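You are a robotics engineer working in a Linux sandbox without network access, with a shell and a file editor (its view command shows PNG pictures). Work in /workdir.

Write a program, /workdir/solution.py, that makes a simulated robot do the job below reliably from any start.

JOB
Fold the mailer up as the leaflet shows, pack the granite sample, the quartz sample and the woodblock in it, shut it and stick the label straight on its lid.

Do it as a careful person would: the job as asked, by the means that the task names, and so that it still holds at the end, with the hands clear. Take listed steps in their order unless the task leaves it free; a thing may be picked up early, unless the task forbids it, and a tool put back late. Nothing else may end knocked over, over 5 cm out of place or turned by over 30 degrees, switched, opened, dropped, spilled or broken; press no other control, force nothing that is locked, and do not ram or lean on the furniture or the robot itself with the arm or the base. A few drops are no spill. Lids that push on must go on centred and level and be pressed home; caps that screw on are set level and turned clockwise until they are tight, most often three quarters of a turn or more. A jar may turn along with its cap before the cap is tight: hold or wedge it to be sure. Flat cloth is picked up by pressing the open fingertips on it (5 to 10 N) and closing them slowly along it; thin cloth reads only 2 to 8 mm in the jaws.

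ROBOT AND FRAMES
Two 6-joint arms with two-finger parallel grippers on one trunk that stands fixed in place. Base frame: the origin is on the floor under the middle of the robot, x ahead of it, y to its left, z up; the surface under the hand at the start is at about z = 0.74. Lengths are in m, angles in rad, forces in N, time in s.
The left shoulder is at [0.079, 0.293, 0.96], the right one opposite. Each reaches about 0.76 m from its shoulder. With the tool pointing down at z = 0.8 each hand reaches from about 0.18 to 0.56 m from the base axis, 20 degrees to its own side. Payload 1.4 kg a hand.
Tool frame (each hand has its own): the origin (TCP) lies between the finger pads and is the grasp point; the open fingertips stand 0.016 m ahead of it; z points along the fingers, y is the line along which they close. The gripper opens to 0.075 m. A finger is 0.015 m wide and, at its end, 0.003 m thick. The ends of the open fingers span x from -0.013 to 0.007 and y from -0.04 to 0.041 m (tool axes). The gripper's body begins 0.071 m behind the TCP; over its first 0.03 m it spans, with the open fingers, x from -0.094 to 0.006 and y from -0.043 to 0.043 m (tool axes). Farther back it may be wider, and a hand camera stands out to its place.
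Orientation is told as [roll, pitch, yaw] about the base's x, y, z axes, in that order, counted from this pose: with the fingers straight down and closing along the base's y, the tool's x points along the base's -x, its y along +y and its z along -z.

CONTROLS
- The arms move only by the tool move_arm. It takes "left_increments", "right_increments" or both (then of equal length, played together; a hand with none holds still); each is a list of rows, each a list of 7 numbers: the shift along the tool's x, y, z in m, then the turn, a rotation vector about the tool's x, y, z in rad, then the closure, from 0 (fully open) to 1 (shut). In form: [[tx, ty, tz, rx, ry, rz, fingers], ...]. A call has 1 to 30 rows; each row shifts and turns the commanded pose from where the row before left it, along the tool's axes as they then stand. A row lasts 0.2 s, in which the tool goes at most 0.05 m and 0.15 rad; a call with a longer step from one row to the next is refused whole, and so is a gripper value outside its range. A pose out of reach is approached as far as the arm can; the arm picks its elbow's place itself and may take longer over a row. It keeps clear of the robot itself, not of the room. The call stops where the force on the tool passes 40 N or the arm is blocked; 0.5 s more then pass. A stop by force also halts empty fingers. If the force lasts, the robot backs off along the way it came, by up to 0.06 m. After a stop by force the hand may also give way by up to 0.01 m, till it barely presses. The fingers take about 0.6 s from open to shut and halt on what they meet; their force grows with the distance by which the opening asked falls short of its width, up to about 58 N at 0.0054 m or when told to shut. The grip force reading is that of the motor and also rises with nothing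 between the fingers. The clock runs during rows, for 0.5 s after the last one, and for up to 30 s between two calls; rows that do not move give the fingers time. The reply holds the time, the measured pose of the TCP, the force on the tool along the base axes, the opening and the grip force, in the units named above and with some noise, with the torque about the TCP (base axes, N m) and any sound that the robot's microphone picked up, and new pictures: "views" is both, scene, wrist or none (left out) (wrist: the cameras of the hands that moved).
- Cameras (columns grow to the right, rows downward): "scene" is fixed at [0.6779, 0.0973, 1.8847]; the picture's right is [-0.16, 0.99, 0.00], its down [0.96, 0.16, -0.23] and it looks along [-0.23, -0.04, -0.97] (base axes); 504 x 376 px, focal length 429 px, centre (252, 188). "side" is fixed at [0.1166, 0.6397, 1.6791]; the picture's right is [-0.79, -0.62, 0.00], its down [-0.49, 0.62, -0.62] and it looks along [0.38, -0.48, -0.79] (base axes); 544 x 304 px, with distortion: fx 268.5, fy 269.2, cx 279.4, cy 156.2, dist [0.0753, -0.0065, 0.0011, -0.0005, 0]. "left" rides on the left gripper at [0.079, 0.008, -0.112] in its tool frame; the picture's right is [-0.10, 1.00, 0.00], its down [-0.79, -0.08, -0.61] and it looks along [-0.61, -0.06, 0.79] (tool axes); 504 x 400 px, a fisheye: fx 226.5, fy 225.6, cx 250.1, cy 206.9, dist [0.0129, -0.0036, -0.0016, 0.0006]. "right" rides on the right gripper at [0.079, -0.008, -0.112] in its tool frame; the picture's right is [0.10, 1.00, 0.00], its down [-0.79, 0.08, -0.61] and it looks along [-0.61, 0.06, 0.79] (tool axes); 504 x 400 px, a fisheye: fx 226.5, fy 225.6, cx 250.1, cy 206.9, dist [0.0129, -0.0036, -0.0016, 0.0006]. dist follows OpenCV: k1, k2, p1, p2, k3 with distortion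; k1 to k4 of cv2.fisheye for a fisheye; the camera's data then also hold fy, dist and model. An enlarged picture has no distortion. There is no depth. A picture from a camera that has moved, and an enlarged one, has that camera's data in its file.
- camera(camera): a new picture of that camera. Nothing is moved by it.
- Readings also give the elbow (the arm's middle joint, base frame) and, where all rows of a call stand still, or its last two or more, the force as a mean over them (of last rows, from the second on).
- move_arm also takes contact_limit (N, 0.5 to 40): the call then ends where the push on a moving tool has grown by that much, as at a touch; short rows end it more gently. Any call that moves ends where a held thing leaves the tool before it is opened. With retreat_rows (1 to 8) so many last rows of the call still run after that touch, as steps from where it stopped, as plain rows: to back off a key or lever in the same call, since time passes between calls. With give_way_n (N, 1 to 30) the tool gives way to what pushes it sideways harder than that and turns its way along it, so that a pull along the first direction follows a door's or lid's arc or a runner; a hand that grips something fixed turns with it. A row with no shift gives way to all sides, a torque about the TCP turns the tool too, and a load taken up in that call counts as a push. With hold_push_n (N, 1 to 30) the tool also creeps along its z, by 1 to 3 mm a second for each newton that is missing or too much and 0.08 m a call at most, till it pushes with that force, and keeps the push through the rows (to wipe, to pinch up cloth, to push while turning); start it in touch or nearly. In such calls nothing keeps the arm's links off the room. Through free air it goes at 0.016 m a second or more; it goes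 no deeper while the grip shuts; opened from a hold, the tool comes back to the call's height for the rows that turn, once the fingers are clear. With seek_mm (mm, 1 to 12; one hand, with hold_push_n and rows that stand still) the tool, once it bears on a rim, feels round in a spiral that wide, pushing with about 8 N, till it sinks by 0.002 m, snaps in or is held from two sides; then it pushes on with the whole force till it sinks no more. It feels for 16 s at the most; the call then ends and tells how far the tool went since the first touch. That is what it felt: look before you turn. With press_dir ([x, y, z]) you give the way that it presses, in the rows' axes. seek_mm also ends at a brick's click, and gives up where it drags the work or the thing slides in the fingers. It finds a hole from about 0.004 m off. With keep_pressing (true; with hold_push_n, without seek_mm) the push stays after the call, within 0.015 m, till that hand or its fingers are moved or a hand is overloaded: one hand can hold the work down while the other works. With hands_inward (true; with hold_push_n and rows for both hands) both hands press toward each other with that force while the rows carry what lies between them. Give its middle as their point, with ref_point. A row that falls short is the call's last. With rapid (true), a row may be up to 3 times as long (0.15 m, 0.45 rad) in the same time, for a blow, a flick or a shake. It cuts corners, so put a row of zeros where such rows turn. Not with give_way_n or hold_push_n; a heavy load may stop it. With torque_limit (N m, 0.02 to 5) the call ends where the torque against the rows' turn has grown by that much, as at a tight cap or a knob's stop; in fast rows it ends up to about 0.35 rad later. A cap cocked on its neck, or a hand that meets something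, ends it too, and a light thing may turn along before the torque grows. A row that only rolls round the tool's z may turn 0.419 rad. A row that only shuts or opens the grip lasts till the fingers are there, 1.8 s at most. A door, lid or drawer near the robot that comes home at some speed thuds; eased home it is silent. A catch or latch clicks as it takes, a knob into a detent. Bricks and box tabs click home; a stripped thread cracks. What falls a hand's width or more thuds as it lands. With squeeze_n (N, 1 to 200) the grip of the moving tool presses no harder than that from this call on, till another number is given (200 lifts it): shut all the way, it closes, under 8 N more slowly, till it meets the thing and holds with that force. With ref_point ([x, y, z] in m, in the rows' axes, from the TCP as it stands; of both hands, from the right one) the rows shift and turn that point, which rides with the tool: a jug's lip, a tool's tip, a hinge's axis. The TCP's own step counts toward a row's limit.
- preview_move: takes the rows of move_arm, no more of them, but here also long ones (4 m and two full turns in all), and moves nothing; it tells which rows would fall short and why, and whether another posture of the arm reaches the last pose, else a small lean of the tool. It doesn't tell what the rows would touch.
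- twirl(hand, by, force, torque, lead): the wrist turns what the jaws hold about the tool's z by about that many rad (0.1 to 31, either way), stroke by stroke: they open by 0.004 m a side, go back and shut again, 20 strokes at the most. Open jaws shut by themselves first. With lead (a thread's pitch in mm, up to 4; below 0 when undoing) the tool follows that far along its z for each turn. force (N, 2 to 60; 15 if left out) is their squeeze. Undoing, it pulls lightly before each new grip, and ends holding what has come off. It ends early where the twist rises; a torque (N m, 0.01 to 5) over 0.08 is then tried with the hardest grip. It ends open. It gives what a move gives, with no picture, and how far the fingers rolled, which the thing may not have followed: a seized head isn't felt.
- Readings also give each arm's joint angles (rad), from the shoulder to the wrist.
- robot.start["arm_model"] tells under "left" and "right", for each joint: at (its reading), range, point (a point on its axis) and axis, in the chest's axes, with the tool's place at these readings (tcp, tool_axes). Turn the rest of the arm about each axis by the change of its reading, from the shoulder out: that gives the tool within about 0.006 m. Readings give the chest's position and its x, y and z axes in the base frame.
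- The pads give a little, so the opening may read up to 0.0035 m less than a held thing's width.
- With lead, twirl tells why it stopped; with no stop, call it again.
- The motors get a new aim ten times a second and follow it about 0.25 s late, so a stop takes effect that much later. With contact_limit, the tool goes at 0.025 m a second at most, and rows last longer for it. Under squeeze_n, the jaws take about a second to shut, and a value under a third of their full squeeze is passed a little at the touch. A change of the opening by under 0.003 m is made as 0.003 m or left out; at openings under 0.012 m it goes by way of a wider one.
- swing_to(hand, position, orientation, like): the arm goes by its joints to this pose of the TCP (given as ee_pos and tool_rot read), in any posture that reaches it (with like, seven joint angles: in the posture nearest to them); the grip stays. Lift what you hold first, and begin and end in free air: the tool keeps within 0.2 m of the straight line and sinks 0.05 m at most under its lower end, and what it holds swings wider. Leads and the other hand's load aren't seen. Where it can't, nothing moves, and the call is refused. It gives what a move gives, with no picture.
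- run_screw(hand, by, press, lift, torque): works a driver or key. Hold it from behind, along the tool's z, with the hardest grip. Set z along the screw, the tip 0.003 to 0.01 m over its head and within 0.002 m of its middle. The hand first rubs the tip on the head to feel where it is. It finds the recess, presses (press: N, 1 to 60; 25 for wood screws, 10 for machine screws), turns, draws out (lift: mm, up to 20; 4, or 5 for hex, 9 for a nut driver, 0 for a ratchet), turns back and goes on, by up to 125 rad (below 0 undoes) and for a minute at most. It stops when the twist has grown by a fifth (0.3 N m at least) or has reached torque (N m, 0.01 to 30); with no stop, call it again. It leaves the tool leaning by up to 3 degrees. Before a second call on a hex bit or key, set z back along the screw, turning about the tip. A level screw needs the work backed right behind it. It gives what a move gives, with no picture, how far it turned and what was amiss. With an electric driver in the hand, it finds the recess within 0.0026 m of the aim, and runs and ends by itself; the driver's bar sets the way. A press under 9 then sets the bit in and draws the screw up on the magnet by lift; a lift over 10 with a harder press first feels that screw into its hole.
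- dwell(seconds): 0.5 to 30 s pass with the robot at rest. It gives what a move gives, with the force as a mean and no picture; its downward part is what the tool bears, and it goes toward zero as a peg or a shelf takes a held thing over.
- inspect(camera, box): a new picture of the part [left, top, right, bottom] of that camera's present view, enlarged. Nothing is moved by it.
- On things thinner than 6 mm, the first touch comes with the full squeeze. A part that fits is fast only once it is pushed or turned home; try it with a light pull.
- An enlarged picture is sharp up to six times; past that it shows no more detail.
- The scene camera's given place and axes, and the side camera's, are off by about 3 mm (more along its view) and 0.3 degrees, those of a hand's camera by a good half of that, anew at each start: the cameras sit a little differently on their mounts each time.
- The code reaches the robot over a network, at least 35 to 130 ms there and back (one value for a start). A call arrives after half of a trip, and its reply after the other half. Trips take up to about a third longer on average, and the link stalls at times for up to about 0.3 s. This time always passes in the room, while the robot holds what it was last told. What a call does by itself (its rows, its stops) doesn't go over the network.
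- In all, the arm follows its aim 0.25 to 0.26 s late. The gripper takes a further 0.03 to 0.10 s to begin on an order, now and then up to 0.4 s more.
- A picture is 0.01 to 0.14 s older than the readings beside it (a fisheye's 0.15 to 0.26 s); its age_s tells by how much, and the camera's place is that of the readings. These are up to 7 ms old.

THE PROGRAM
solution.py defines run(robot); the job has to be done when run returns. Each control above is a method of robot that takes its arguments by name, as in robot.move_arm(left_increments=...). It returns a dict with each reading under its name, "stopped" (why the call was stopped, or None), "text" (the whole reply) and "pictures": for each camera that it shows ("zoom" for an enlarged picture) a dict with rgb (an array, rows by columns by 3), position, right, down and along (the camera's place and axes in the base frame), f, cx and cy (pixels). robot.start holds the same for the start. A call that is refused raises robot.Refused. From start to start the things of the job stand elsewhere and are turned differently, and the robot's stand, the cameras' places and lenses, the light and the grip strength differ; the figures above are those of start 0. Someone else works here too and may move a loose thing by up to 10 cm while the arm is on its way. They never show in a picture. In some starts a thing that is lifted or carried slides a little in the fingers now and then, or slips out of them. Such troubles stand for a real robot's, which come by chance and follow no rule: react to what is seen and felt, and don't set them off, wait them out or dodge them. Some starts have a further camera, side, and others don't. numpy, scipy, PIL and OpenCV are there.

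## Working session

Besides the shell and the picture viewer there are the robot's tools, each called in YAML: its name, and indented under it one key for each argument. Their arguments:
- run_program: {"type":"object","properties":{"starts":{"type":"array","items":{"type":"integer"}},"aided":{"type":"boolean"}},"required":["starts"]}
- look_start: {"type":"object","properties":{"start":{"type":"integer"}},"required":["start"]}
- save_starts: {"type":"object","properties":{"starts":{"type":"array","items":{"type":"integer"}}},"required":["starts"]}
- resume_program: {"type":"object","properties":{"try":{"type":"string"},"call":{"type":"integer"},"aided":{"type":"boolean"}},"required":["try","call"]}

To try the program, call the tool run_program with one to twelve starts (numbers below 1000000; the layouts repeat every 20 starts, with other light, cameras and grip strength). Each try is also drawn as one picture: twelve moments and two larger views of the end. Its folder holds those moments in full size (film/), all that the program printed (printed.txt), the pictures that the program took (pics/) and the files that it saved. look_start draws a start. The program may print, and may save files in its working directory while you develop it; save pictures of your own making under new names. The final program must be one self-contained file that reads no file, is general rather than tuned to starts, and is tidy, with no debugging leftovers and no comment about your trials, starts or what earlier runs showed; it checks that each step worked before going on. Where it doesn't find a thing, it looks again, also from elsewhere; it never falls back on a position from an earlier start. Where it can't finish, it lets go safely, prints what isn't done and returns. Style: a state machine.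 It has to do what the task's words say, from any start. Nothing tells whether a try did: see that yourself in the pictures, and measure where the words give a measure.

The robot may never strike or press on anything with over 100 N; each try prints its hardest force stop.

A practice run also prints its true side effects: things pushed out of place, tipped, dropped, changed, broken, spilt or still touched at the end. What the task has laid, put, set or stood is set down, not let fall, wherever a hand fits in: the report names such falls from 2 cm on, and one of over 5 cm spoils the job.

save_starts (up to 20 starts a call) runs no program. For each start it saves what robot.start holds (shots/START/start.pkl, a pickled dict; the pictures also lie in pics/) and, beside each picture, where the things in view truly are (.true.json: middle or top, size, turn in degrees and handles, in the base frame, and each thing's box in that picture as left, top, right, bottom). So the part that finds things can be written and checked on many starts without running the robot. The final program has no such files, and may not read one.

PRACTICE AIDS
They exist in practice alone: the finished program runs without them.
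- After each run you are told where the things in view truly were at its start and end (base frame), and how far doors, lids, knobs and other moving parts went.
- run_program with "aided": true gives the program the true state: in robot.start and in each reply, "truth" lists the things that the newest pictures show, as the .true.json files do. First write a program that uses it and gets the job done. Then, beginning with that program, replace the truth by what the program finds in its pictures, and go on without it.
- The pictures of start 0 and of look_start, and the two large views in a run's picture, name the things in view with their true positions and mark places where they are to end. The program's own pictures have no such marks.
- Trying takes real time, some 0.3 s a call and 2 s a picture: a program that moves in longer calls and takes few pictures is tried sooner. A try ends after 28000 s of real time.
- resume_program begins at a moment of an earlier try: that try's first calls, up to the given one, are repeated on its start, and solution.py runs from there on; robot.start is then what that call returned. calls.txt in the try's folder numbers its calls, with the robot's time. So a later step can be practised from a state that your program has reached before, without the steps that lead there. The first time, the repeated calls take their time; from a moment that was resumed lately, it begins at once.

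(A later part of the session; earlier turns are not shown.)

```bash
cd /workdir; cat src/j_lid.py src/k_label.py src/d_u_things.py
```

```text
class Closing(Packing):
    """The states that bend the lid's flaps and shut it."""

    def steady(self):
        """The helper presses on the top of its side wall, leaning well away from the lid."""
        self.work(helper=[dict(at=(-103, -25, 120), tool=(-10, 36, -28), gap=0, pad=0)], rest=2)
        self.observe(OTHER[self.hand])
        self.press_on(OTHER[self.hand], (-101, -25, 69), 16, (-10, 36, -28))
        self.note("hold")

    def wing(self):
        """The shut fingertips come from the side and swing the wing round until it nearly meets the lid."""
        def finger(a, behind=3.0, force=1.7):
            flap = Flap((92, 59 - 6 * cos_sin(a)[0] * bool(force), 120), (1, 0, 0), 54.5, (0, -1, 0))
            return dict(at=flap.at(a, 41, behind + np.interp(a, (0, 70), (5, 0))), push=flap.push(a, 0, force),
                        tool=blend(a, (0, 60, 110, 165), [(0, 4, 60), (0, 12, 58), (0, 40, 45), (0, 58, 20)]))

        first = finger(0, 22, 0)
        self.work([dict(first, at=first["at"] + (45, -30, 10), gap=0, pad=0), dict(at=first["at"] + (45, 0, 0)), first])
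        for begin, end in ((0, 45), (54, 99), (108, 162)):
            self.work([finger(a) for a in sweep(begin, end, 9)], rest=1)
            self.note("wing")
        self.rig.wait(8)
        self.work([finger(a, force=0) for a in sweep(162, 75, 22)] + [dict(at=(140, -10, 130))], rest=2)
        self.note("wing bent", (self.hand, "side"))
        self.mailer = self.mailer.folded({self.hand + " wing": 90})

    def wings(self):
        for self.hand in ("left", "right"):
            self.steady()
            self.wing()
            if self.hand == "left":
                self.work(helper=self.lift_off("right", 120))
        return "tuck"

    @staticmethod
    def tuck_flap(lid, u=0.0):
        """The tuck flap for a lid shut by so many degrees; its angle counts from upright."""
        crease = Flap((u, 59, 64.5), (0, 0, 1), 114.4, (0, -1, 0)).at(lid, 114.4)
        return Flap(crease, (0, 0, 1), 57.6, (0, -1, 0))

    def tuck(self):
        """The tuck flap is taken by its corner and cranked over."""
        self.hand = "right"

        def grip(angle, out=0.0, force=0.0):
            lid = np.interp(angle, (0, 40, 105), (0, 0, -27))
            pose = rot(EY, -math.radians(lid + angle)) @ tool(90, 48)
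            at = self.tuck_flap(lid, 46).at(lid + angle, 32) - out * rot(EZ, math.pi / 2) @ pose[:, 2]
            return dict(at=at, tool=pose, push=(0, force * (1.2 - lid / 20), 0))

        self.work([dict(at=(170, 20, 200), tool=(60, 45, 0)), dict(grip(0, 60), gap=70, pad=0), dict(grip(0), pace=15), dict(gap=0, rows=4)],
                  rest=2, squeeze_n=200)
        self.note("gripped", (self.hand, "side"))
        for begin, end in ((0, 78), (84, 105)):
            self.work([grip(a, force=1) for a in sweep(begin, end, 6)], rest=1)
            self.note("cranked", (self.hand, "side"))
        self.work([grip(a) for a in sweep(105, 52, 8)] + [dict(gap=30, rows=3), grip(52, 60)], rest=1)
        self.note("tuck bent", (self.hand, "side"))
        self.observe(self.hand, {"lid": -5, "tuck": 54})
        return "shut"

    def shut(self):
        """One fingertip keeps the tuck flap bent in while the other draws the lid down, and then presses it home."""
        self.hand = "right"
        cover = Flap((40, 59, 64.5), (0, 0, 1), 114.4, (0, -1, 0))

        def jaws(lid, tuck, spare=0.0, closing=0.0):
            flap, swing = self.tuck_flap(lid, 40), np.interp(lid, (5, 60), (-4, 28))
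            radius = np.interp(lid, (10, 50, 70), (45, 42, 32))
            depth, aside = radius * np.array(cos_sin(180 + swing - lid - tuck))
            gap = aside + max(depth, 0) * math.tan(math.radians(max(lid - swing, 0))) + 3
            push = flap.push(lid + tuck, 0, np.interp(tuck, (50, 95), (0, 2.6))) + cover.push(lid, 0, closing)
            return dict(at=flap.at(lid + tuck, radius, 1.5) + (0, 0, 3), tool=rot(EY, -math.radians(swing)) @ tool(90, 42),
                        gap=min(gap + spare, 75), pad=1, push=push, rows=3)

        lid, tuck = self.mailer.angles["lid"], self.mailer.angles["tuck"]
        first = jaws(lid, tuck, 26)
        self.work([dict(at=(130, -10, 235), tool=(70, 45, 0)), dict(first, at=first["at"] + (0, 0, 25))],
                  self.lift_off("left", 100) + [dict(at=(-170, -30, 130))], rest=1)
        self.note("over", (self.hand, "side"))
        self.work([first, jaws(lid + 3, 70, 22, -0.5), jaws(lid + 5, 85, 20, -0.7), jaws(lid + 5, 100, 18, -0.7), jaws(lid + 5, 114, 16, -0.3)], rest=1)
        self.note("pushed", (self.hand, "side"))
        closing = 2.6
        for lid in (lid + 9, 17, 26, 35, 44, 52, 59, 65, 70):
            self.work([jaws(lid, np.interp(lid, (35, 52, 62, 72), (109, 113, 113, 108)), 0, closing)], rest=1)
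            self.note("pushed %d %.1f" % (lid, closing), (self.hand, "side") if lid in (35, 59, 70) else None)
            closing = np.clip(closing + 0.09 * (self.aim_of(self.hand) - self.place_of(self.hand)) @ cover.along(lid + 70), 1, 6)
        self.work([dict(at=cover.at(75, 88, 4.5), tool=rot(EY, -0.2) @ tool(90, 40), pad=-1, gap=44, push=(0, -1, -3), rows=3),
                   dict(at=cover.at(81, 93, 4.5), tool=(90, 36, 0), gap=50, rows=3)], rest=1)
        self.note("opened", (self.hand, "side"))
        self.work([dict(at=cover.at(90, 95, 3), pace=5, push=(0, 0, -4)), dict(push=(0, 0, -8), rows=2)], rest=2)
        self.note("pressed", (self.hand, "side"))
        self.work(self.lift_off("right", 130), rest=2)
        self.mailer = self.mailer.folded({"lid": 91, "tuck": 88})
        self.note("shut", ("right", "side", "scene"))
        return "take_label"


LABEL_BERTH = 22
PINCHED = 14


def pincers(heading, pitch, spin):
    """The tool pointing so many degrees below level, jaws one above the other, and turned by `spin` in their plane."""
    return tool(heading, 90 - pitch) @ rot(EZ, -math.pi / 2) @ rot(EY, math.radians(spin))


class Job(Closing):
    """The states that take the label and stick it on."""

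    def label_grip(self, label):
        """The pitch at the feeder, the spin and the pitch over the lid that leave the arm most room."""
        arm, ahead = self.arms["right"], ahead_of(label)
        edge = np.r_[label[:2], LABEL_LEVEL] - 0.04 * ahead
        boxes = [Box((0.6, 0, 0), (1, 2, 0.2), TABLE - 0.2), feeder_boxes(label + 0.012 * ahead)[0]]

        def room(places, heading, spin):
            return max((min(0.02, *(arm.leeway(dict(at=at, tool=pincers(heading, pitch, spin), pad=1, gap=0.02), boxes)
                                    for at in places)) - 2e-4 * pitch, pitch) for pitch in range(25, 61, 5))

        options = []
        for spin in range(-30, 31, 10):
            taking = room([edge + 0.014 * (ahead - EZ), edge - 0.012 * (ahead + EZ), edge + 0.05 * EZ], math.degrees(label[2]), spin)
            laying = room([self.mailer.at(LABEL_BERTH, v, z) for v, z in ((-10, 115), (-25, 68), (-55, 72))],
                          math.degrees(self.mailer.yaw) + 90, spin)
            options.append((min(taking[0], laying[0]) + 0.3 * (taking[0] + laying[0]) - 1e-4 * abs(spin), taking[1], spin, laying[1]))
        return max(options)[1:]

    def take_label(self):
        self.hand = "right"
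        self.take_stock()
        arm, (label, clearness) = self.arms["right"], fit_label(self.look_over(np.r_[self.label[:2], LABEL_LEVEL], 0.11)[1], self.label)
        pitch, self.spin, self.pitch = self.label_grip(label)
        ahead = ahead_of(label)
        edge = np.r_[label[:2], LABEL_LEVEL] - 0.04 * ahead
        below = PINCHED * math.tan(math.radians(pitch)) + 2
        pose = pincers(math.degrees(label[2]), pitch, self.spin)

        def place(depth, height):
            return edge + (depth * ahead + height * EZ) * MM

        gap = min((below + 12) / cos_sin(pitch)[0], 70)
        self.rig.go({"right": [dict(at=place(-12, 50), tool=pose, gap=gap * MM, pad=1), dict(at=place(-12, -below), pace=0.012)]}, rest=2)
        self.note("before %s %s %s" % (pitch, self.spin, self.pitch), ("right", "label"))
        edge -= arm.tip - arm.aim["at"]
        self.rig.go({"right": [dict(at=place(PINCHED, -below), pace=0.005)]}, rest=2)
        self.note("under", ("right", "label"))
        self.rig.go({"right": [dict(at=place(PINCHED - 1, 0), gap=0.0, rows=8)]}, rest=3, squeeze_n=200)
        self.note("pinched", ("right", "label"))
        self.rig.go({"right": [dict(at=place(PINCHED + 2, 20), pace=0.005)]}, rest=1)
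        self.note("peeling", ("right", "label"))
        self.rig.go({"right": [dict(at=place(PINCHED + 14, 50), pace=0.006), dict(at=place(PINCHED + 14, 85), pace=0.01)]}, rest=2)
        self.note("peeled", ("right", "label"))
        return "lay_label"

    def lay_label(self):
        self.hand = "right"
        free, pose = 80 - PINCHED, pincers(0, self.pitch, self.spin)

        def tips(angle, above=0.0):
            c, s = cos_sin(angle)
            return np.array([LABEL_BERTH, 42 - free * c, 66 + free * s + above])

        self.work([dict(at=tips(self.pitch, 50), tool=pose, pace=15), dict(at=tips(self.pitch, 15), pace=10)], rest=2)
        self.observe("right")
        self.note("over", ("right", "side", "scene"))
        miss = self.place_of("right") - self.aim_of("right")
        self.work([dict(at=tips(self.pitch, 0) - miss, pace=4), dict(at=tips(self.pitch - 12) - miss, pace=4)], rest=2)
        self.note("touched", ("right", "side"))
        self.work([dict(at=tips(a) - miss) for a in sweep(self.pitch - 12, 5, 3)], rest=2)
        self.note("laid", ("right", "side", "scene"))
        self.work(helper=[dict(at=(-40, 25, 130), tool=(-78, 31, -18), gap=0, pad=0)])
        self.press_on("left", (LABEL_BERTH, 24, 68), 6, (-78, 31, -18))
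        self.note("held", ("right", "left", "side"))
        self.work([dict(gap=8, rows=3)], rest=1)
        self.note("opened", ("right", "side"))
        self.work([dict(at=tips(5) - miss + (0, -30, 0), pace=4)], rest=1)
        self.note("withdrawn", ("right", "side"))
        self.work([dict(at=(90, -60, 130))], self.lift_off("left", 100), rest=1)
        return "rub"

    def rub(self):
        """The label is rubbed down in three strokes, from the end that already sticks."""
        self.hand, pose = "right", (20, 38, 0)
        self.work([dict(at=(70, -10, 120), tool=pose, gap=0, pad=0)], [dict(at=(-72, 0, 100), tool=(-30, 30, -25))])
        self.press_on("left", (-72, 0, 67), 16, (-30, 30, -25))
        for u in LABEL_BERTH + np.array([0, 19, -17]):
            self.press_on("right", (u, 42, 69), 3, pose)
            u, v, z = self.aim_of("right")
            self.work([dict(push=(0, -1.5, -3)), dict(at=(u, v - 97, z - 1), pace=7)], [dict(push=(0, 2.5, -16))], rest=1)
            self.note("rubbed")
            self.work(self.lift_off("right", 88), [dict(push=(0, 0, -16))])
        self.park(*SIDE)
        self.note("end", ("side", "scene"))
        return None


BLOCK = np.array([0.072, 0.04, 0.018])
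LABEL = np.array([0.08, 0.06, 0.0])
FEEDER = np.array([0.118, 0.12, 0.075])
LABEL_LEVEL = TABLE + FEEDER[2]
CELL, LOW, HIGH = 0.004, np.array([0.0, -0.8]), np.array([1.0, 0.9])


def ahead_of(pose):
    """The direction of a pose on the table, which is x, y and the heading (rad) of the thing's length."""
    return np.array([math.cos(pose[2]), math.sin(pose[2]), 0])


class Box:
    """An upright box."""

    def __init__(self, pose, size, foot=TABLE):
        self.half, self.R = np.array(size) / 2, rot(EZ, pose[2])
        self.middle = np.array([pose[0], pose[1], foot + self.half[2]])

    @property
    def corners(self):
        return self.middle + (np.array(list(itertools.product((-1, 1), repeat=3))) * self.half) @ self.R.T

    def distance(self, points):
        beyond = np.abs((points - self.middle) @ self.R) - self.half
        return np.linalg.norm(np.maximum(beyond, 0), axis=-1) + np.minimum(beyond.max(-1), 0)


def feeder_boxes(label):
    """The feeder's body, and the label that stands out from it."""
    return [Box(label + 0.043 * ahead_of(label), FEEDER), Box(label, (0.08, 0.1, 0.006), LABEL_LEVEL - 0.005)]


def paint(image, pixels, value):
    """Fills the convex hull of these pixels."""
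    hull = cv2.convexHull(np.round(np.clip(pixels, -2000, 4000) * 16).astype(np.int32))
    return cv2.fillConvexPoly(image, hull, value, cv2.LINE_AA, 4)


def strangeness(view, mailer, boxes):
    """For each pixel: 1 where it is not table, -1 where it is, and 0 on the mailer and the boxes."""
    known = np.zeros(view.tone.shape, np.uint8)
    for number, (R, p) in enumerate(mailer.frames().values()):
        paint(known, view.project(p + RIM_PLACE[RIM_PANEL == number] @ R[:, :2].T * MM), 1)
    for box in boxes:
        paint(known, view.project(box.corners), 1)
    return np.clip((view.tone - 0.22) / 0.12, -1, 1) * (1 - cv2.dilate(known, np.ones((3, 3))))


def whiteness(view):
    """For each pixel: 1 where it is white, -1 where it is as dark as the table."""
    grey = cv2.GaussianBlur(view.rgb.astype(np.float32), (0, 0), 0.7).mean(-1)
    level = grey / np.median(grey[view.tone < 0.15]) if (view.tone < 0.15).any() else 0 * grey
    return np.where(view.tone < 0.7, np.clip((level - 1.5) / 0.4, -1, 1), -1).astype(np.float32)


def best_places(layers, stencils, turns):
    """For each cell of the table's map, how well the stencils fit their layers there at best, and at what turn."""
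    offsets = np.stack(np.meshgrid(*[np.arange(-32, 33) * CELL] * 2, indexing="ij"), -1)
    scores = np.array([sum(cv2.filter2D(layer, -1, stencil.astype(np.float32))
                           for layer, stencil in zip(layers, stencils(offsets @ rot(EZ, turn)[:2, :2]))) for turn in turns])
    return scores.max(0), turns[scores.argmax(0)]


def patch(offsets, size, hole=(0, 0)):
    """A rectangle's stencil, which takes the mean."""
    inside = (np.abs(offsets) <= np.array(size[:2]) / 2).all(-1) & ~(np.abs(offsets) < np.array(hole[:2]) / 2).all(-1)
    return inside / inside.sum()


def peak(score, turn):
    i, j = np.unravel_index(score.argmax(), score.shape)
    return np.array([*(LOW + np.array([i, j]) * CELL), turn[i, j]])


def fit_box(view, evidence, guess, size, foot=TABLE):
    """Lays a box's outline on the evidence (1 for it, -1 against). Returns its pose and how well it stands out."""
    def covered(pose, size=size):
        return paint(np.zeros(evidence.shape, np.uint8), view.project(Box(pose, size, foot).corners), 255)

    steps = np.array([[0, 0, 0], [0.006, 0, 0], [0, 0.006, 0], [0, 0, 0.15]])
    for _ in range(2):
        guess = minimize(lambda pose: -np.vdot(covered(pose), evidence) / 255, guess, method="Nelder-Mead",
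                         options=dict(initial_simplex=guess + steps, xatol=0.002, fatol=0.5, maxfev=120)).x
    inside, around = covered(guess) > 127, covered(guess, size + (0.024, 0.024, 0)) > 127
    if not inside.any():
        return guess, 0.0
    return guess, (evidence[inside].mean() - evidence[around & ~inside].sum() / max((around & ~inside).sum(), 1)) / 2


def search_label(view):
    """The white label on its dark feeder, which stands free on the table; roughly, or None."""
    white = whiteness(view)
    dark, table = (view.tone > 0.13) & (view.tone < 0.36) & (white < -0.99), view.tone < 0.13
    layers = [table_map(view, image.astype(np.float32), LOW, HIGH, CELL, LABEL_LEVEL, 0) for image in (white, dark, table)]
    score, turn = best_places(layers, lambda o: (patch(o, LABEL), patch(o - (0.07, 0), (0.05, 0.11)),
                                                 2 * patch(o - (0.025, 0), (0.2, 0.2), (0.18, 0.17))),
                              np.radians(np.arange(0, 360, 8)))
    return peak(score, turn) if score.max() > 2.4 else None


def fit_label(view, guess):
    """The label's pose and how well it stands out; its print is painted over first."""
    width = np.linalg.norm(np.subtract(*view.project(np.r_[guess[:2], LABEL_LEVEL] + [(0, 0, 0), (0.008, 0, 0)])))
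    white = cv2.morphologyEx(whiteness(view), cv2.MORPH_CLOSE, disc(width / 2))
    return fit_box(view, white, guess, LABEL, LABEL_LEVEL)


def disc(radius):
    return cv2.getStructuringElement(cv2.MORPH_ELLIPSE, (2 * round(radius) + 1,) * 2)


def bulky(layer):
    """The cells of a map that belong to things much larger than a sample."""
    strange = (layer > 0.1).astype(np.uint8)
    return cv2.dilate(cv2.morphologyEx(strange, cv2.MORPH_OPEN, disc(0.044 / CELL)), disc(0.024 / CELL)) * strange > 0


def search_blocks(view, evidence, edge, count):
    """The poses of up to so many samples on the table."""
    layer = table_map(view, evidence, LOW, HIGH, CELL, TABLE + BLOCK[2] / 2)
    layer[bulky(layer)] = 0
    score, turn = best_places([layer], lambda o: [patch(o, BLOCK) - patch(o, BLOCK + 0.032, BLOCK + 0.012)],
                              np.radians(np.arange(0, 180, 12)))
    score[:round((edge - LOW[0]) / CELL)], found = 0, []
    while len(found) < count and score.max() > 1.2:
        guess = peak(score, turn)
        paint(score, (Box(guess, BLOCK + 0.03).corners[:, 1::-1] - LOW[::-1]) / CELL, 0)
        block, clearness = fit_box(view, evidence, guess, BLOCK)
        if clearness > 0.5:
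            found.append(block)
    return found


class Ground:
    """A map of the table that tells how far a place is from the cells marked on it."""

    def __init__(self, marked, outlines=()):
        marked = marked.astype(np.uint8) * 255
        for points in outlines:
            paint(marked, (points[:, 1::-1] - LOW[::-1]) / CELL, 255)
        away = [cv2.distanceTransform(cells.astype(np.uint8), cv2.DIST_L2, 5) for cells in (marked < 128, marked >= 128)]
        self.distances = (away[0] - away[1]) * CELL

    def room(self, points):
        cells = np.round((np.asarray(points)[..., :2] - LOW) / CELL).astype(int)
        cells = np.clip(cells, 0, np.array(self.distances.shape) - 1)
        return self.distances[cells[..., 0], cells[..., 1]]
```

```bash
cd /workdir; cat dev.py tools/build.py tools/dry.py tools/common.py tools/see.py tools/lg.sh tools/body.py
```

```text
import base64, zlib, pickle, time, traceback
np.set_printoptions(precision=1, suppress=True, linewidth=200)
LOG = open("log.txt", "w"); TRACE = open("trace.pkl", "wb")
def log(*a): print(*a, file=LOG, flush=True)
SHORT = {"front": "front wall", "back": "back wall", "lid": "lid", "tuck": "tuck flap"}
for _s in SIDE:
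    SHORT.update({_s + " front ear": _s + " front ear", _s + " back ear": _s + " back ear", _s + " outer": _s + " outer wall",
                  _s + " top": _s + " wall top", _s + " inner": _s + " inner wall", _s + " wing": _s + " lid wing"})
def abbr(n): return "".join(w[0] for w in n.split()) if " " in n else n[:4]


class Tap:
    """Counts calls and keeps the truth."""
    def __init__(s, robot, n=0):
        s.r, s.n, s.start, s.Refused, s.truth, s.t = robot, n, robot.start, robot.Refused, {}, robot.start.get("t", 0)
        s.keep(robot.start); s.job = None
        if "left" not in (s.start.get("pictures") or {}):
            dummy = dict(rgb=np.zeros((4, 4, 3), np.uint8), position=[0, 0, 0], right=[1, 0, 0], down=[0, 1, 0], along=[0, 0, 1], f=1, cx=1, cy=1)
            s.start = {**s.start, "pictures": {"left": dummy, "right": dummy}}
    def keep(s, r):
        if r.get("truth"): s.truth = {e["name"]: e for e in r["truth"]}
        s.t = r.get("t", s.t)
    def __getattr__(s, name):
        def call(**k):
            s.n += 1
            r = getattr(s.r, name)(**k); s.keep(r)
            rec = {q: v for q, v in r.items() if q not in ("pictures",)}
            rec.update(n=s.n, call=name, opts={q: v for q, v in k.items() if "incr" not in q}, cams=list(r.get("pictures") or []))
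            j = s.job
            if j and j.mailer: rec.update(mailer=(j.mailer.p, j.mailer.R, dict(j.mailer.angles)), hand=j.hand, scene_error=j.rig.scene_error,
                arms={h: dict(offsets=a.offsets, mount=a.mount, shift=a.shift, camera=a.camera, q=a.true_angles - a.offsets, aim=a.aim) for h, a in j.arms.items()})
            pickle.dump(rec, TRACE); TRACE.flush()
            if name not in ("camera", "inspect"):
                for l in r["text"].split("\n"):
                    if not l.startswith(("t:", "left_", "right_", "chest")) and "joints allow" not in l and l.strip(): log("   TEXT #%d" % s.n, l[:200])
            return r
        return call


class Dev(Job):
    def __init__(s, robot):
        s.tap = Tap(robot); super().__init__(s.tap); s.tap.job = s
    def true_angles(s):
        return {n: s.tap.truth["mailer " + t]["now"] for n, t in SHORT.items() if "mailer " + t in s.tap.truth}
    def true_pose(s):
        m = s.tap.truth.get("mailer")
        if not m or s.mailer is None: return ""
        return "pose err %s %.1f tilt %s" % ((s.mailer.at(0, 0, 1.5) - m["centre"]) @ s.mailer.R * 1000, math.degrees(wrap(s.mailer.yaw - math.radians(m["yaw"]))), m.get("tilt"))
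    def hands(s, only_helper=False):
        out = ""
        for h in (s.hand, OTHER[s.hand]):
            a = s.arms[h]
            if (h == s.hand and not only_helper) or np.any(a.aim["push"]):
                out += " %s %s d%s F%s w%.1f/%.0f" % (h[0], np.round(s.aim_of(h)).astype(int), np.round(s.place_of(h) - s.aim_of(h)).astype(int), np.round(a.push @ s.mailer.R * (-SIDE[s.hand], 1, 1)).astype(int), a.width * 1000, a.reading.get(h + '_finger_force', 0))
        return out
    def note(s, tag, cams=None):
        if "dry" in s.tap.start: return
        if tag in ("hold", "slid"): return log(tag + s.hands(True))
        angles, pose, first = {}, "", s.tap.n + 1
        for c in cams or (s.hand,):
            if c in SIDE: s.rig.look(c)
            elif c in s.cams or c == "label":
                p, size = (s.arms["right"].tip, 0.08) if c == "label" else (s.mailer.at(0, 20, 40), 0.2) if s.mailer.angles["lid"] < 80 else (s.mailer.at(10, 0, 66), 0.09)
                if c == "label": c = "side" if "side" in s.cams else "scene"
                pic = Picture(s.cams[c]); u, v = pic.project(p); k = size * pic.f[0] / np.linalg.norm(p - pic.position); H, W = pic.rgb.shape[:2]
                s.tap.inspect(camera=c, box=[int(max(0, u - k * W / H)), int(max(0, v - k)), int(min(W, u + k * W / H)), int(min(H, v + k))])
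            angles.update(s.true_angles()); pose = s.true_pose() or pose
            e = s.tap.truth.get("label")
            if e and hasattr(s, "spin"): angles = {}; pose = "label %s yaw %.1f tilt %s size %s" % ((e["centre"] - s.mailer.p) @ s.mailer.R * 1000, e["yaw"] - math.degrees(s.mailer.yaw), e["tilt"], e["size"])
        log("%s #%d t%.0f" % (tag, first, s.tap.t) + s.hands(), "|", " ".join("%s=%.0f" % (abbr(n), a) for n, a in angles.items() if abs(a) > 1 or abs(s.mailer.angles[n]) > 1), "|", pose)
    def observe(s, hand=None, expect=None, *a, **k):
        if "dry" in s.tap.start:
            s.mailer = s.mailer.folded(expect or {}); return 200
        n = super().observe(hand, expect, *a, **k); t = s.true_angles()
        log("  look #%d %s n=%d" % (s.tap.n, hand, n), " ".join("%s %.0f/%s" % (abbr(m), s.mailer.angles[m], "%.0f" % t[m] if m in t else "?") for m in NAMES[1:] if m in (expect or {}) or abs(t.get(m, s.mailer.angles[m]) - s.mailer.angles[m]) > 3), s.true_pose())
        if CHEAT: s.mailer = s.mailer.folded(t)
        return n
    def true_blocks(s):
        return [np.r_[e["centre"][:2], math.radians(e["yaw"] + 90)] for n, e in s.tap.truth.items() if n.endswith("sample") or n == "woodblock"]
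    def take_stock(s):
        super().take_stock(); tb = s.true_blocks(); e = s.tap.truth.get("label")
        err = lambda b, t: "%.0f,%.0f,%.0f" % (*(b[:2] - t[:2]) * 1000, (math.degrees(b[2] - t[2]) + 90) % 180 - 90)
        log("  stock #%d" % s.tap.n, [("%.3f,%.3f" % tuple(b[:2]), err(b, min(tb, key=lambda t: np.linalg.norm(t[:2] - b[:2]))) if tb else "") for b in s.blocks],
            e and err(s.label, np.r_[e["centre"][:2], math.radians(e["yaw"] + 90)]), s.true_pose())
    def drag(s, b, g):
        log("  drag %.3f,%.3f -> %.3f,%.3f" % (*b[:2], *g[:2])); super().drag(b, g)
    def stroke(s, g):
        m = s.mailer; super().stroke(g)
        log("  stroke (%.3f %.3f %.0f) -> (%.3f %.3f %.0f) miss %s %.1f" % (*m.p[:2], math.degrees(m.yaw), *g.p[:2], math.degrees(g.yaw), (s.mailer.p - g.p)[:2] * 1000, math.degrees(wrap(s.mailer.yaw - g.yaw))))
    def save(s, state):
        keep = pack_up({k: v for k, v in s.__dict__.items() if k not in ("tap", "rig", "arms", "cams", "zone")})
        arms = {h: {k: v for k, v in a.__dict__.items()} for h, a in s.arms.items()}
        for a in arms.values(): a["reading"] = {k: v for k, v in a["reading"].items() if k not in ("pictures", "text", "truth")}
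        cams = {c: {k: v for k, v in d.items() if k != "rgb"} | {"shape": np.shape(d["rgb"])} for c, d in s.cams.items()}
        open("state_%03d_%s.pkl" % (s.tap.n, state), "wb").write(zlib.compress(pickle.dumps(dict(state=state, n=s.tap.n, t=s.tap.t, keep=keep, arms=arms, cams=cams, scene_error=s.rig.scene_error))))
    def restore(s, d):
        s.__dict__.update(unpack(d["keep"])); s.tap.n = d["n"]; s.rig.scene_error = d["scene_error"]
        for h, a in d["arms"].items(): s.arms[h].__dict__.update(a)
        s.cams = {c: {**v, "rgb": np.zeros(v["shape"], np.uint8) + 50} for c, v in d["cams"].items()}
        s.rig.scene = View(s.cams["scene"]); return d["state"] if d["state"] and not START else START


def pack_up(x):
    if type(x).__name__ in ("Box", "Ground", "Mailer"): return {"__class": type(x).__name__, **pack_up(x.__dict__)}
    if isinstance(x, dict): return {k: pack_up(v) for k, v in x.items()}
    if isinstance(x, list): return [pack_up(v) for v in x]
    return x.astype(np.float16) if isinstance(x, np.ndarray) and x.size > 1e4 and x.dtype == np.float32 else x
def unpack(x):
    if isinstance(x, dict) and "__class" in x:
        o = object.__new__(globals()[x["__class"]]); o.__dict__.update({k: unpack(v) for k, v in x.items() if k != "__class"}); return o
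    if isinstance(x, dict): return {k: unpack(v) for k, v in x.items()}
    if isinstance(x, list): return [unpack(v) for v in x]
    return x.astype(np.float32) if isinstance(x, np.ndarray) and x.dtype == np.float16 else x


def run(robot):
    job = Dev(robot); state = "survey"; visits = 0
    if "scene" in (robot.start.get("pictures") or {}) and robot.start.get("t", 0) == 0:
        job.cams = {c: d for c, d in robot.start["pictures"].items() if c in ("scene", "side")}
    else:
        saved = [pickle.loads(zlib.decompress(base64.b64decode(b))) for b in SAVED]
        key = lambda r: np.r_[r["left_ee_pos"], r["right_ee_pos"]]
        state = job.restore(min(saved, key=lambda d: np.linalg.norm(key(d["arms"]["left"]["reading"]) - key(robot.start)) if "left_ee_pos" in robot.start else 0))
    try:
        while state and state != STOP:
            log("== %s #%d t%.0f" % (state, job.tap.n, job.tap.t)); state = getattr(job, state)()
            job.tap.dwell(seconds=0.5); job.save(state); visits += 1
            if visits > 40: raise Trouble("too many states")
    except Exception as e:
        log(traceback.format_exc() if not isinstance(e, Trouble) else "TROUBLE %s" % e); print("FAILED in", state, e); job.note("failed", ("left", "right", "side"))
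"""build.py [stop=STATE] [cheat=0] [state pkl files...] -> solution.py (dev build)"""
import sys,glob,base64,os
opt=dict(a.split('=',1) for a in sys.argv[1:] if '=' in a)
src=''.join(open(f).read() for f in sorted(glob.glob('/workdir/src/[a-y]_*.py')))
saved=[base64.b64encode(open(a,'rb').read()).decode() for a in sys.argv[1:] if '=' not in a]
src+='\n\nSTART=%r\nSTOP=%r\nCHEAT=%s\nSAVED=%r\n'%(opt.get('start'),opt.get('stop','-'),opt.get('cheat','1'),saved)+open('/workdir/dev.py').read()
if os.path.exists('/workdir/over.py'): src+='\n'+open('/workdir/over.py').read()
open('/workdir/solution.py','w').write(src)
"""dry.py LAYOUTS [stop=STATE] [touch=1] [times=1] : runs states without physics, reports tight spots"""
import sys,os,pickle,functools,warnings,inspect as _i
warnings.simplefilter('ignore')
os.makedirs('/tmp/dry',exist_ok=True);os.chdir('/tmp/dry')
exec(compile(open('/workdir/solution.py').read(),'solution.py','exec'));exec(open('/workdir/tools/body.py').read())
@functools.lru_cache(None)
def cloud(w): return hand_cloud(w*0.001)
def gaps(st):
    C={};B={};out={}
    for h,(p,R,w) in st.items():
        C[h]=cloud(int(round(w*200))*5)@R.T+p;q=solve_arm(h,p,R);out['m'+h[0]]=margin(h,p,R)*1000/17.45
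        B[h]=arm_balls(h,q)
        if getattr(JOB,'feeder',None): out['feed'+h[0]]=min(b.distance(C[h]).min() for b in JOB.feeder[:1 if hasattr(JOB,'spin') else 2])*1000
        out['cam'+h[0]]=(C[h][-12:,2].min()-0.74)*1000
        allp=np.r_[np.c_[C[h],np.zeros(len(C[h]))],B[h][8:]]
        d=np.maximum(np.abs(allp[:,:3]-[0.0,0,0.865])-[0.13,0.39,0.025],0);out['body'+h[0]]=(np.linalg.norm(d,axis=1)-allp[:,3]).min()*1000
    d=cKDTree(C['left']).query(C['right'],distance_upper_bound=0.06)[0].min()
    for a,b in (('left','right'),('right','left')):
        d=min(d,(cKDTree(C[a]).query(B[b][:,:3])[0]-B[b][:,3]).min())
    d=min(d,(np.linalg.norm(B['left'][:,None,:3]-B['right'][None,:,:3],axis=2)-B['left'][:,None,3]-B['right'][None,:,3]).min())
    out['hh']=d*1000
    return out
_g=np.stack(np.meshgrid(np.arange(-240,240,3.),np.arange(-122,295,3.)),-1).reshape(-1,2);_n=panel_at(_g)
GRID={n:np.r_[_g[_n==i],RIM_PLACE[RIM_PANEL==i]] for i,n in enumerate(NAMES)}
def hand_depth(pts,p,R,w):
    """rough signed distance (mm) of points to the hand"""
    x,y,z=((pts-p)@R).T;h=TIP-z;ay=np.abs(y)
    x0,t=np.interp(h,FINGER[:,0],FINGER[:,1]),np.interp(h,FINGER[:,0],FINGER[:,2])
    fin=np.max([-h,h-0.08,(x0-x)*0.72,x-0.007,w/2-ay,ay-w/2-t],0)
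    body=np.max([0.071-h+0.009,h-0.105,-0.096-x,x-0.007,ay-0.043],0)
    cyl=np.max([0.1-h,h-0.21,np.hypot(x+0.044,y)-0.031],0)
    cam=np.max([np.abs(x-0.088)-0.016,ay-0.019,np.abs(h-0.138)-0.016],0)
    rod=np.max([np.abs(x-0.035)-0.05,ay-0.006,np.abs(h-0.138)-0.006],0)
    return np.min([fin,body,cyl,cam,rod],0)*1000
def touching(m,h,p,R,w,lim=3):
    out={}
    q=solve_arm(h,p,R);B=arm_balls(h,q)[8:] if q is not None else np.zeros((0,4))
    for n,(Rn,pn) in m.frames().items():
        pts=pn+GRID[n]@Rn[:,:2].T*MM;d=hand_depth(pts,p,R,w).min()-1.5
        if len(B) and pts[:,2].max()>0.85: d=min(d,(np.linalg.norm(pts[:,None]-B[:,:3],axis=2)-B[:,3]).min()*1000)
        if d<lim and (pts[:,2].max()>0.75 or d<-3): out[h[0]+':'+abbr(n)]=d
    return out
class Fake:
    class Refused(Exception): pass
    def __init__(s):
        s.start=pickle.load(open('/workdir/shots/2/start.pkl','rb'));s.start['dry']=1
    def dwell(s,**k): return dict(JOB.arms['left'].reading|{k:v for k,v in JOB.arms['right'].reading.items() if k.startswith('right')},text='',t=JOB.tap.t+k.get('seconds',0))
    camera=inspect=dwell
def dry_move(s,ways,rest=0,**opt):
    aims={h:s.arms[h].steps(w) for h,w in ways.items()};n=max(map(len,aims.values()))+rest
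    plans={h:s.arms[h].commands(a+a[-1:]*(n-len(a))) for h,a in aims.items()};worst={}
    def keep(d,i):
        for k,v in d.items():
            if v<worst.get(k,(999,))[0]: worst[k]=(v,i)
    for i in range(n):
        for h in ways:
            a=s.arms[h];a.commanded,a.drag,a.aim=plans[h][i]
        if i%STRIDE and i<n-1: continue
        keep({k:v for k,v in gaps({h:(*a.commanded,a.aim['gap']) for h,a in s.arms.items()}).items() if k[:3]!='cam'},i)
        keep({k+('' if k[:3]=='cam' else "'"):v for k,v in gaps({h:(*a.tcp(a.aim),a.aim['gap']) for h,a in s.arms.items()}).items()},i)
        for h in ways:
            if JOB.mailer and TOUCH: keep(touching(JOB.mailer,h,*s.arms[h].tcp(s.arms[h].aim),s.arms[h].aim['gap']),i)
    for h,a in s.arms.items():
        p,R=a.tcp(a.aim);q=solve_arm(h,p,R);P,A,_,_=chain(h,q);q=q+FLEX*(np.cross(A,p-P)@a.aim['push']);p,R=chain(h,q)[2:]
        a.reading={**a.reading,h+'_joint angles':np.insert(q,2,0),h+'_width':0.04 if abs(a.aim['gap']-0.03)<1e-6 else a.aim['gap'],h+'_ee_pos':p,h+'_wrist_force':-a.aim['push'],h+'_tool_rot':Rotation.from_matrix(R@DOWN).as_euler('xyz')}
    JOB.tap.t+=0.2*n+0.7;s.clicks+=1
    lim=LIM
    bad=' '.join('%s=%.0f@%d'%(k,v,i) for k,(v,i) in worst.items() if (TOUCH if ':' in k else v<lim[k[0]]))
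    fr=[f for f in _i.stack() if f.filename=='solution.py' and f.function not in ('go','work','move','run')]
    if bad: print('  ','<'.join('%s:%d'%(f.function,f.lineno) for f in fr[:2]),JOB.hand[0],'n=%d'%n,bad)
    return True
Rig.move=dry_move;STRIDE=2;TOUCH=False;LIM={'m':1,'c':10,'b':15,'h':8,'f':8}
def truth(i):
    return {e['name']:e for f in glob.glob(f'/workdir/shots/{i}/pics/*.true.json') for e in json.load(open(f))['things']}
import glob,json
from PIL import Image
def loadv(f):
    d=json.load(open(f[:-4]+'.json'));d['rgb']=np.array(Image.open(f).convert('RGB'));return View(d)
class Dry(Dev):
    def look_over(s,around=None,half=0): s.park(*SIDE);return [s.view,s.view]
    def take_stock(s):
        s.park(*SIDE)
        if not hasattr(s,'ground'):
            t=truth(s.i);P=lambda e:np.r_[e['centre'][:2],math.radians(e['yaw']+90)]
            s.blocks=[P(e) for n,e in t.items() if n.endswith('sample') or n=='woodblock'];s.label=P(t['label']);s.feeder=feeder_boxes(s.label)
            s.taken=bulky(table_map(s.view,strangeness(s.view,s.mailer,s.feeder),LOW,HIGH,CELL));s.taken[:round(0.55/CELL)]=False;s.taken[:25]=True
            s.ground=Ground(s.taken,[b.corners for b in s.feeder])
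    def sight_block(s,h,b): return b
    def drag(s,b,g): super().drag(b,g);s.blocks=[g if x is b else x for x in s.blocks]
    def pick(s,h,b): r=super().pick(h,b);s.blocks=s.others(b);return r
def setup(i):
    global JOB
    JOB=Dry(Fake());JOB.i=i;JOB.park(*SIDE)
    f=sorted(glob.glob('/workdir/runs/0[14]7_start%d/pics/*_scene.png'%i))[1:] or glob.glob('/workdir/shots/%d/pics/*scene.png'%i)
    JOB.view=loadv(f[0]);m=truth(i)['mailer'];JOB.mailer=Mailer.lying(*m['centre'][:2],math.radians(m['yaw']));JOB.edge=near_edge(JOB.view);return JOB
if __name__=='__main__':
    a=sys.argv[1:];opt=dict(x.split('=') for x in a if '=' in x);TOUCH='touch' in opt
    for i in [int(x) for x in a if x.isdigit()]:
        job=setup(i);state='plan';print('--',i);ts=[]
        try:
            while state and state!=opt.get('stop') and len(ts)<40:
                t=job.tap.t;name=state;state=getattr(job,state)();ts.append('%s %.0f'%(name,job.tap.t-t))
        except Trouble as e: print('TROUBLE',state,e)
        print(', '.join(ts) if 'times' in opt else '',int(job.tap.t))
import sys,json,pickle,glob,os
_src=''.join(open(_f).read() for _f in sorted(glob.glob('/workdir/src/[a-y]_*.py')));open('/tmp/all.py','w').write(_src);exec(compile(_src,'/tmp/all.py','exec'))
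def to_rpy(R): return Rotation.from_matrix(R @ DOWN).as_euler('xyz')
from PIL import Image,ImageDraw
np.set_printoptions(precision=4,suppress=True,linewidth=200)
def load(f):
    f=f[:-4] if f.endswith('.png') else f
    d=json.load(open(f+'.json'));d['rgb']=np.array(Image.open(f+'.png').convert('RGB'));return Picture(d)
def plane(pic,o,a,b,ra,rb,res,grid=0.01):
    A,B=np.meshgrid(np.arange(ra[0],ra[1],res),np.arange(rb[1],rb[0],-res))
    im=Image.fromarray(pic.sample(o+A[...,None]*a+B[...,None]*b))
    if grid:
        d=ImageDraw.Draw(im,'RGBA')
        for k in range(int(np.ceil(ra[0]/grid)),int(ra[1]/grid)+1):
            x=(k*grid-ra[0])/res;d.line([x,0,x,im.height],fill=(0,255,255,160 if k%5==0 else 50))
            if k%2==0:d.text((x+1,0),str(round(k*grid*1000)),fill=(255,255,0))
        for k in range(int(np.ceil(rb[0]/grid)),int(rb[1]/grid)+1):
            y=(rb[1]-k*grid)/res;d.line([0,y,im.width,y],fill=(0,255,255,160 if k%5==0 else 50))
            if k%2==0:d.text((0,y),str(round(k*grid*1000)),fill=(255,255,0))
    return im
HALF=np.array([(0,-111),(8,-114),(11,-122),(100.5,-122),(100.5,-120.5),(130,-118.5),(155,-104),(155,-61.5),(167,-60.5),(167,-56.5),(234.5,-53.5),(234.5,53.5),(167,56.5),(167,60.5),(155,61.5),(155,104),(130,118.5),(100.5,120.5),(100,126.5),(110,131),(120,139),(130,150),(138,161),(146.5,174),(146.5,211.5),(92.5,230),(92.5,237),(87.5,237),(87.5,272),(86,280),(81,287.5),(74,292.5),(65,294)])*1e-3
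OUT=np.r_[HALF,HALF[::-1]*[-1,1]]
def truth(i):
    th={}
    for f in glob.glob(f'/workdir/shots/{i}/pics/*.true.json'):
        for e in json.load(open(f))['things']: th[e['name']]=e
    return th
def loadv(f):
    f=f[:-4] if f.endswith('.png') else f
    d=json.load(open(f+'.json'));d['rgb']=np.array(Image.open(f+'.png').convert('RGB'));return View(d)
def overlay(v,m,scale=2,guess=None,allrim=False):
    im=Image.fromarray(v.rgb).resize((v.rgb.shape[1]*scale,v.rgb.shape[0]*scale),Image.BICUBIC);d=ImageDraw.Draw(im)
    def dots(px,col):
        for x,y in (px+0.5)*scale-0.5: d.rectangle([x-.5,y-.5,x+.5,y+.5],fill=col)
    if guess: dots(outline_points(v,guess)[2],(255,255,0))
    if allrim:
        fr=list(m.frames().values());dots(v.project(np.array([fr[n][1]+fr[n][0][:,:2]@uv*MM for n,uv in zip(RIM_PANEL,RIM_PLACE)])),(0,255,255))
    _,P,px,ac=outline_points(v,m)
    if len(px):
        e=find_edges(v,px,ac,3);ok=np.abs(e)<1.2;dots(px[ok],(0,255,0));dots(px[~ok],(255,0,0))
    return im
def trace(run):
    """calls of a dev run; pictures get their file as rec['file']"""
    d=sorted(glob.glob('/workdir/runs/%s*'%run),key=len)[0] if not run.startswith('/') else run;out=[]
    with open(d+'/trace.pkl','rb') as f:
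        while True:
            try: out.append(pickle.load(f))
            except EOFError: break
    fs=[f for f in sorted(glob.glob(d+'/pics/*.png'),key=lambda f:int(os.path.basename(f).split('_')[0]))]
    pics=[r for r in out if r['cams']]
    for r,f in zip(pics[::-1],fs[::-1]):
        assert f.endswith(r['cams'][0]+'.png'),(f,r['cams']);r['file']=f
    return {r['n']:r for r in out}
def placed(rec):
    """the view of a traced picture, where the program took it to be"""
    v=loadv(rec['file']);c=rec['cams'][0]
    if c in SIDE:
        a=Arm.__new__(Arm);a.hand=c;a.home=solve_arm(c,np.array([0.38,0.3*SIDE[c],0.85]),DOWN);a.__dict__.update({k:x for k,x in rec['arms'][c].items() if k!='q'});a.place_view(v,rec['arms'][c]['q'])
    elif rec['opts'].get('camera')=='scene':
        v.position=v.position+rec['scene_error'][:3];v.axes=v.axes@from_rotvec(rec['scene_error'][3:]).T
    return v
"""see.py cols scale RUN:n,n,.. [RUN:n..] -> view/a.png (pictures by call number)"""
exec(open('/workdir/tools/common.py').read())
cols,scale=int(sys.argv[1]),float(sys.argv[2]);ims=[]
for a in sys.argv[3:]:
    run,ns=a.split(':');tr=trace(run)
    for n in ns.split(','):
        over=n.endswith('o');r=tr[int(n.rstrip('o'))]
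        im=overlay(placed(r),Mailer(*r['mailer']),1,allrim=True) if over else Image.open(r['file']).convert('RGB')
        if r['cams'][0] in SIDE: im=im.rotate(180)
        im=im.resize((int(im.width*scale),int(im.height*scale)),Image.BICUBIC);ImageDraw.Draw(im).text((3,3),'%s #%s %s'%(run,n,r['opts'].get('camera')),fill=(255,255,0));ims.append(im)
W,H=max(i.width for i in ims),max(i.height for i in ims)
M=Image.new('RGB',(W*min(cols,len(ims)),H*-(-len(ims)//cols)))
for k,im in enumerate(ims): M.paste(im,(k%cols*W,k//cols*H))
M.save('/workdir/view/a.png')
#!/bin/bash
# lg.sh [run dir]: log of the newest run
d=${1:-$(ls -d /workdir/runs/* | tail -1)}; [ -d "$d" ] || d=$(ls -d /workdir/runs/$1* | tail -1); echo $d; cut -c1-300 $d/log.txt | sed 's/pose err//; s/tilt 0$//'
from scipy.spatial import cKDTree

TIP = 0.016
FINGER = np.array([[0, -5, 2.5], [20, -23, 7], [30, -33, 9], [52, -54, 19], [68, -94, 26], [80, -94, 27]]) * 1e-3


def hand_cloud(opening, pitch=0.008):
    """Points on the hand's skin in the tool's frame."""
    pts = []
    for h in np.r_[0, 0.004, np.arange(0.008, 0.081, pitch)]:
        x0, t = np.interp(h, FINGER[:, 0], FINGER[:, 1]), np.interp(h, FINGER[:, 0], FINGER[:, 2])
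        for x in np.linspace(x0, 0.007, int((0.007 - x0) / pitch) + 2):
            pts += [(x, s * (opening / 2 + y), h) for s in (-1, 1) for y in (0, t / 2, t)]
    pts += [(x, y, h) for x in np.linspace(-0.096, 0.007, 11) for y in np.linspace(-0.043, 0.043, 9) for h in (0.08, 0.105)]
    pts += [(-0.044 + 0.029 * math.cos(a), 0.029 * math.sin(a), h)
            for a in np.linspace(0, 6.28, 16) for h in np.arange(0.11, 0.17, 0.011)]
    pts += [(-0.093, y, 0.126) for y in (-0.016, 0, 0.016)]
    pts += [(x, 0, 0.138) for x in np.arange(-0.01, 0.08, 0.01)]
    pts += [(0.088 + a, y, 0.138 + b) for a, b in ((0.016, 0), (0, 0.016), (-0.016, 0), (0, -0.016)) for y in (-0.019, 0, 0.019)]
    pts = np.array(pts)
    pts[:, 2] = TIP - pts[:, 2]
    return pts


def arm_balls(hand, q):
    """Centres and radii of balls that cover the arm from its shoulder to its wrist."""
    P, A, _, _ = chain(hand, q)
    balls = []
    for a, b, r in ((P[1], P[2], 0.045), (P[2], P[3], 0.045), (P[3], P[4], 0.045)):
        balls += [(*(a + (b - a) * k), r) for k in np.linspace(0, 1, int(np.linalg.norm(b - a) / 0.03) + 2)]
    balls += [(*(P[4] + A[4] * SIDE[hand] * k), 0.037) for k in (0.03, 0.06)]
    return np.array(balls)
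```

```bash
cd /workdir; for s in 0 2 3 5 8; do ls -d runs/048_start$s >/dev/null 2>&1 && (echo "--- $s"; grep -E "slid|stroke|look|TEXT" runs/048_start$s/log.txt | cut -c1-220 | head -24); done; ls runs | tail -15
```

```text
--- 0
slid l [-295 -106   20] d[ 3 -4 -3] F[-2  1 -4] w0.0/43
slid l [-299 -101   20] d[ 7 -9 -3] F[-2  2 -4] w0.0/43
slid l [-303  -96   20] d[  9 -12  -3] F[-2  2 -4] w0.0/43
slid r [141  24   4] d[ 2  0 -2] F[-1  0 -3] w0.0/44 l [-111  -98    4] d[-1  5  0] F[ 1 -2 -4] w0.0/43
slid r [138  24   4] d[ 3 -1 -2] F[-1  1 -4] w0.0/44 l [-109 -105    4] d[0 5 0] F[ 0 -3 -3] w0.0/42
  look #61 right n=358  pose err [-1.1  1.3 -0.3] 0.4 tilt 0
  stroke (0.404 0.047 -116) -> (0.345 0.050 -90) miss [20.9  4.9] -9.6
slid r [143  23   4] d[ 2 -3 -2] F[ 1  1 -4] w0.0/44 l [-133  -23    4] d[ 2  4 -1] F[ 0 -3 -3] w0.0/42
slid r [141  27   4] d[ 4 -6 -3] F[ 0  2 -4] w0.0/44 l [-136  -29    4] d[ 5  6 -1] F[-1 -3 -4] w0.0/42
  look #67 right n=326  pose err [ 0.   1.6 -0.9] 0.8 tilt 0
  stroke (0.365 0.055 -100) -> (0.345 0.050 -90) miss [9.1 0.8] -4.2
slid r [140  21   4] d[ 2 -2 -2] F[ 0  0 -5] w0.0/45 l [-140    1    4] d[ 1  4 -1] F[-1 -2 -2] w0.0/42
slid r [137  23   4] d[ 4 -4 -2] F[ 0  0 -5] w0.0/44 l [-141   -5    4] d[ 2  3 -2] F[ 0 -2 -2] w0.0/43
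  look #73 right n=316  pose err [-0.1  1.6 -0.9] 0.3 tilt 0
  stroke (0.354 0.051 -94) -> (0.345 0.050 -90) miss [3.1 1.1] -1.7
   TEXT #76 right hand out of reach, approached as far as the arm can: row 3 (row 3: the arm would meet the robot's body; short by 0.004 m and 0.017 rad)
--- 3
slid l [-313   74   20] d[2 4 2] F[-1 -3 -5] w0.0/42
slid l [-316   69   20] d[2 5 1] F[-1 -3 -3] w0.0/43
slid r [ 61 -25   4] d[7 4 2] F[-2 -1 -6] w0.0/43 l [-132 -133    4] d[0 1 1] F[ 0 -4 -3] w0.0/43
slid r [ 51 -30   4] d[12  7  2] F[-3 -2 -5] w0.0/43 l [-132 -134    4] d[-1 -2  1] F[ 0 -2 -5] w0.0/42
  look #60 right n=29  pose err [-20.  -23.8  -0.5] 9.0 tilt 0
  stroke (0.457 -0.038 -106) -> (0.396 0.050 -90) miss [0. 0.] 0.0
  look #64 right n=21  pose err [-20.  -23.8  -0.5] 9.0 tilt 0
  look #73 right n=22 fron 0/0 pose err [-20.  -26.8   0.5] 8.0 tilt 0
--- 5
slid r [363 137  20] d[ 8 -6 -2] F[ 1 -2 -2] w0.0/39
slid r [352 144  20] d[ 18 -15  -3] F[-1  0 -5] w0.0/39
slid r [343 154  20] d[ 27 -25  -3] F[-2  0 -7] w0.0/40
slid r [333 164  20] d[ 32 -31  -3] F[ 0  2 -5] w0.0/40
slid l [-316   62   20] d[ 1 -2 -2] F[-2  3 -4] w0.0/38
slid r [216  64   4] d[-4 -2  0] F[ 2  0 -3] w0.0/40 l [-32 -66   4] d[ 3  0 -1] F[ 1 -1 -3] w0.0/39
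slid r [221  66   4] d[-6 -3  0] F[ 2  1 -2] w0.0/39 l [-36 -66   4] d[ 6 -1 -1] F[ 0 -1 -4] w0.0/38
  look #72 right n=29  pose err [ 30.  -23.   -0.5] 13.0 tilt 0
  stroke (0.360 0.131 -117) -> (0.297 0.050 -90) miss [0. 0.] 0.0
   TEXT #75 right hand out of reach, approached as far as the arm can: row 1 (row 1: the arm would meet the robot's body; short by 0.014 m and 0.035 rad)
--- 8
slid l [-247  178   20] d[-2 -2 -2] F[-1  0 -2] w0.0/37
slid r [180  -1   4] d[-3  3  0] F[ 2 -2 -5] w0.0/38 l [-97  39   4] d[-3 -5 -2] F[ 2  1 -4] w0.0/37
slid r [183  -5   4] d[-1  3  0] F[ 2 -2 -4] w0.0/37 l [-94  45   4] d[ 1 -6 -1] F[ 0  0 -4] w0.0/37
slid r [181  -4   4] d[1 2 0] F[ 1 -1 -4] w0.0/37 l [-99  45   4] d[ 5 -4 -1] F[ 0  0 -4] w0.0/37
  look #60 right n=294  pose err [-0.  -0.6 -1. ] 0.7 tilt 0
  stroke (0.340 0.088 -82) -> (0.344 0.050 -90) miss [-0.7  8. ] 2.7
slid r [149  14   4] d[-3  5  0] F[ 1 -1 -5] w0.0/38 l [-131   27    4] d[-5 -7 -2] F[ 2  2 -4] w0.0/37
slid r [153   8   4] d[-3  6  0] F[ 1 -2 -4] w0.0/37 l [-125   36    4] d[ -5 -11  -2] F[ 2  2 -5] w0.0/38
  look #66 right n=308  pose err [-0.5  0.  -0.8] 0.7 tilt 0
  stroke (0.343 0.058 -87) -> (0.344 0.050 -90) miss [-0.1 -0.5] -0.3
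  look #70 right n=205  pose err [-1.5  0.2  0.6] 0.8 tilt 0
   TEXT #72 right hand out of reach, approached as far as the arm can: row 1 (row 1: the arm would meet the robot's body; short by 0.011 m and 0.0 rad)
047_start7
047_start9
048_start0
048_start1
048_start12
048_start13
048_start16
048_start18
048_start3
048_start4
048_start5
048_start6
048_start8
048_start9
049_start2
```

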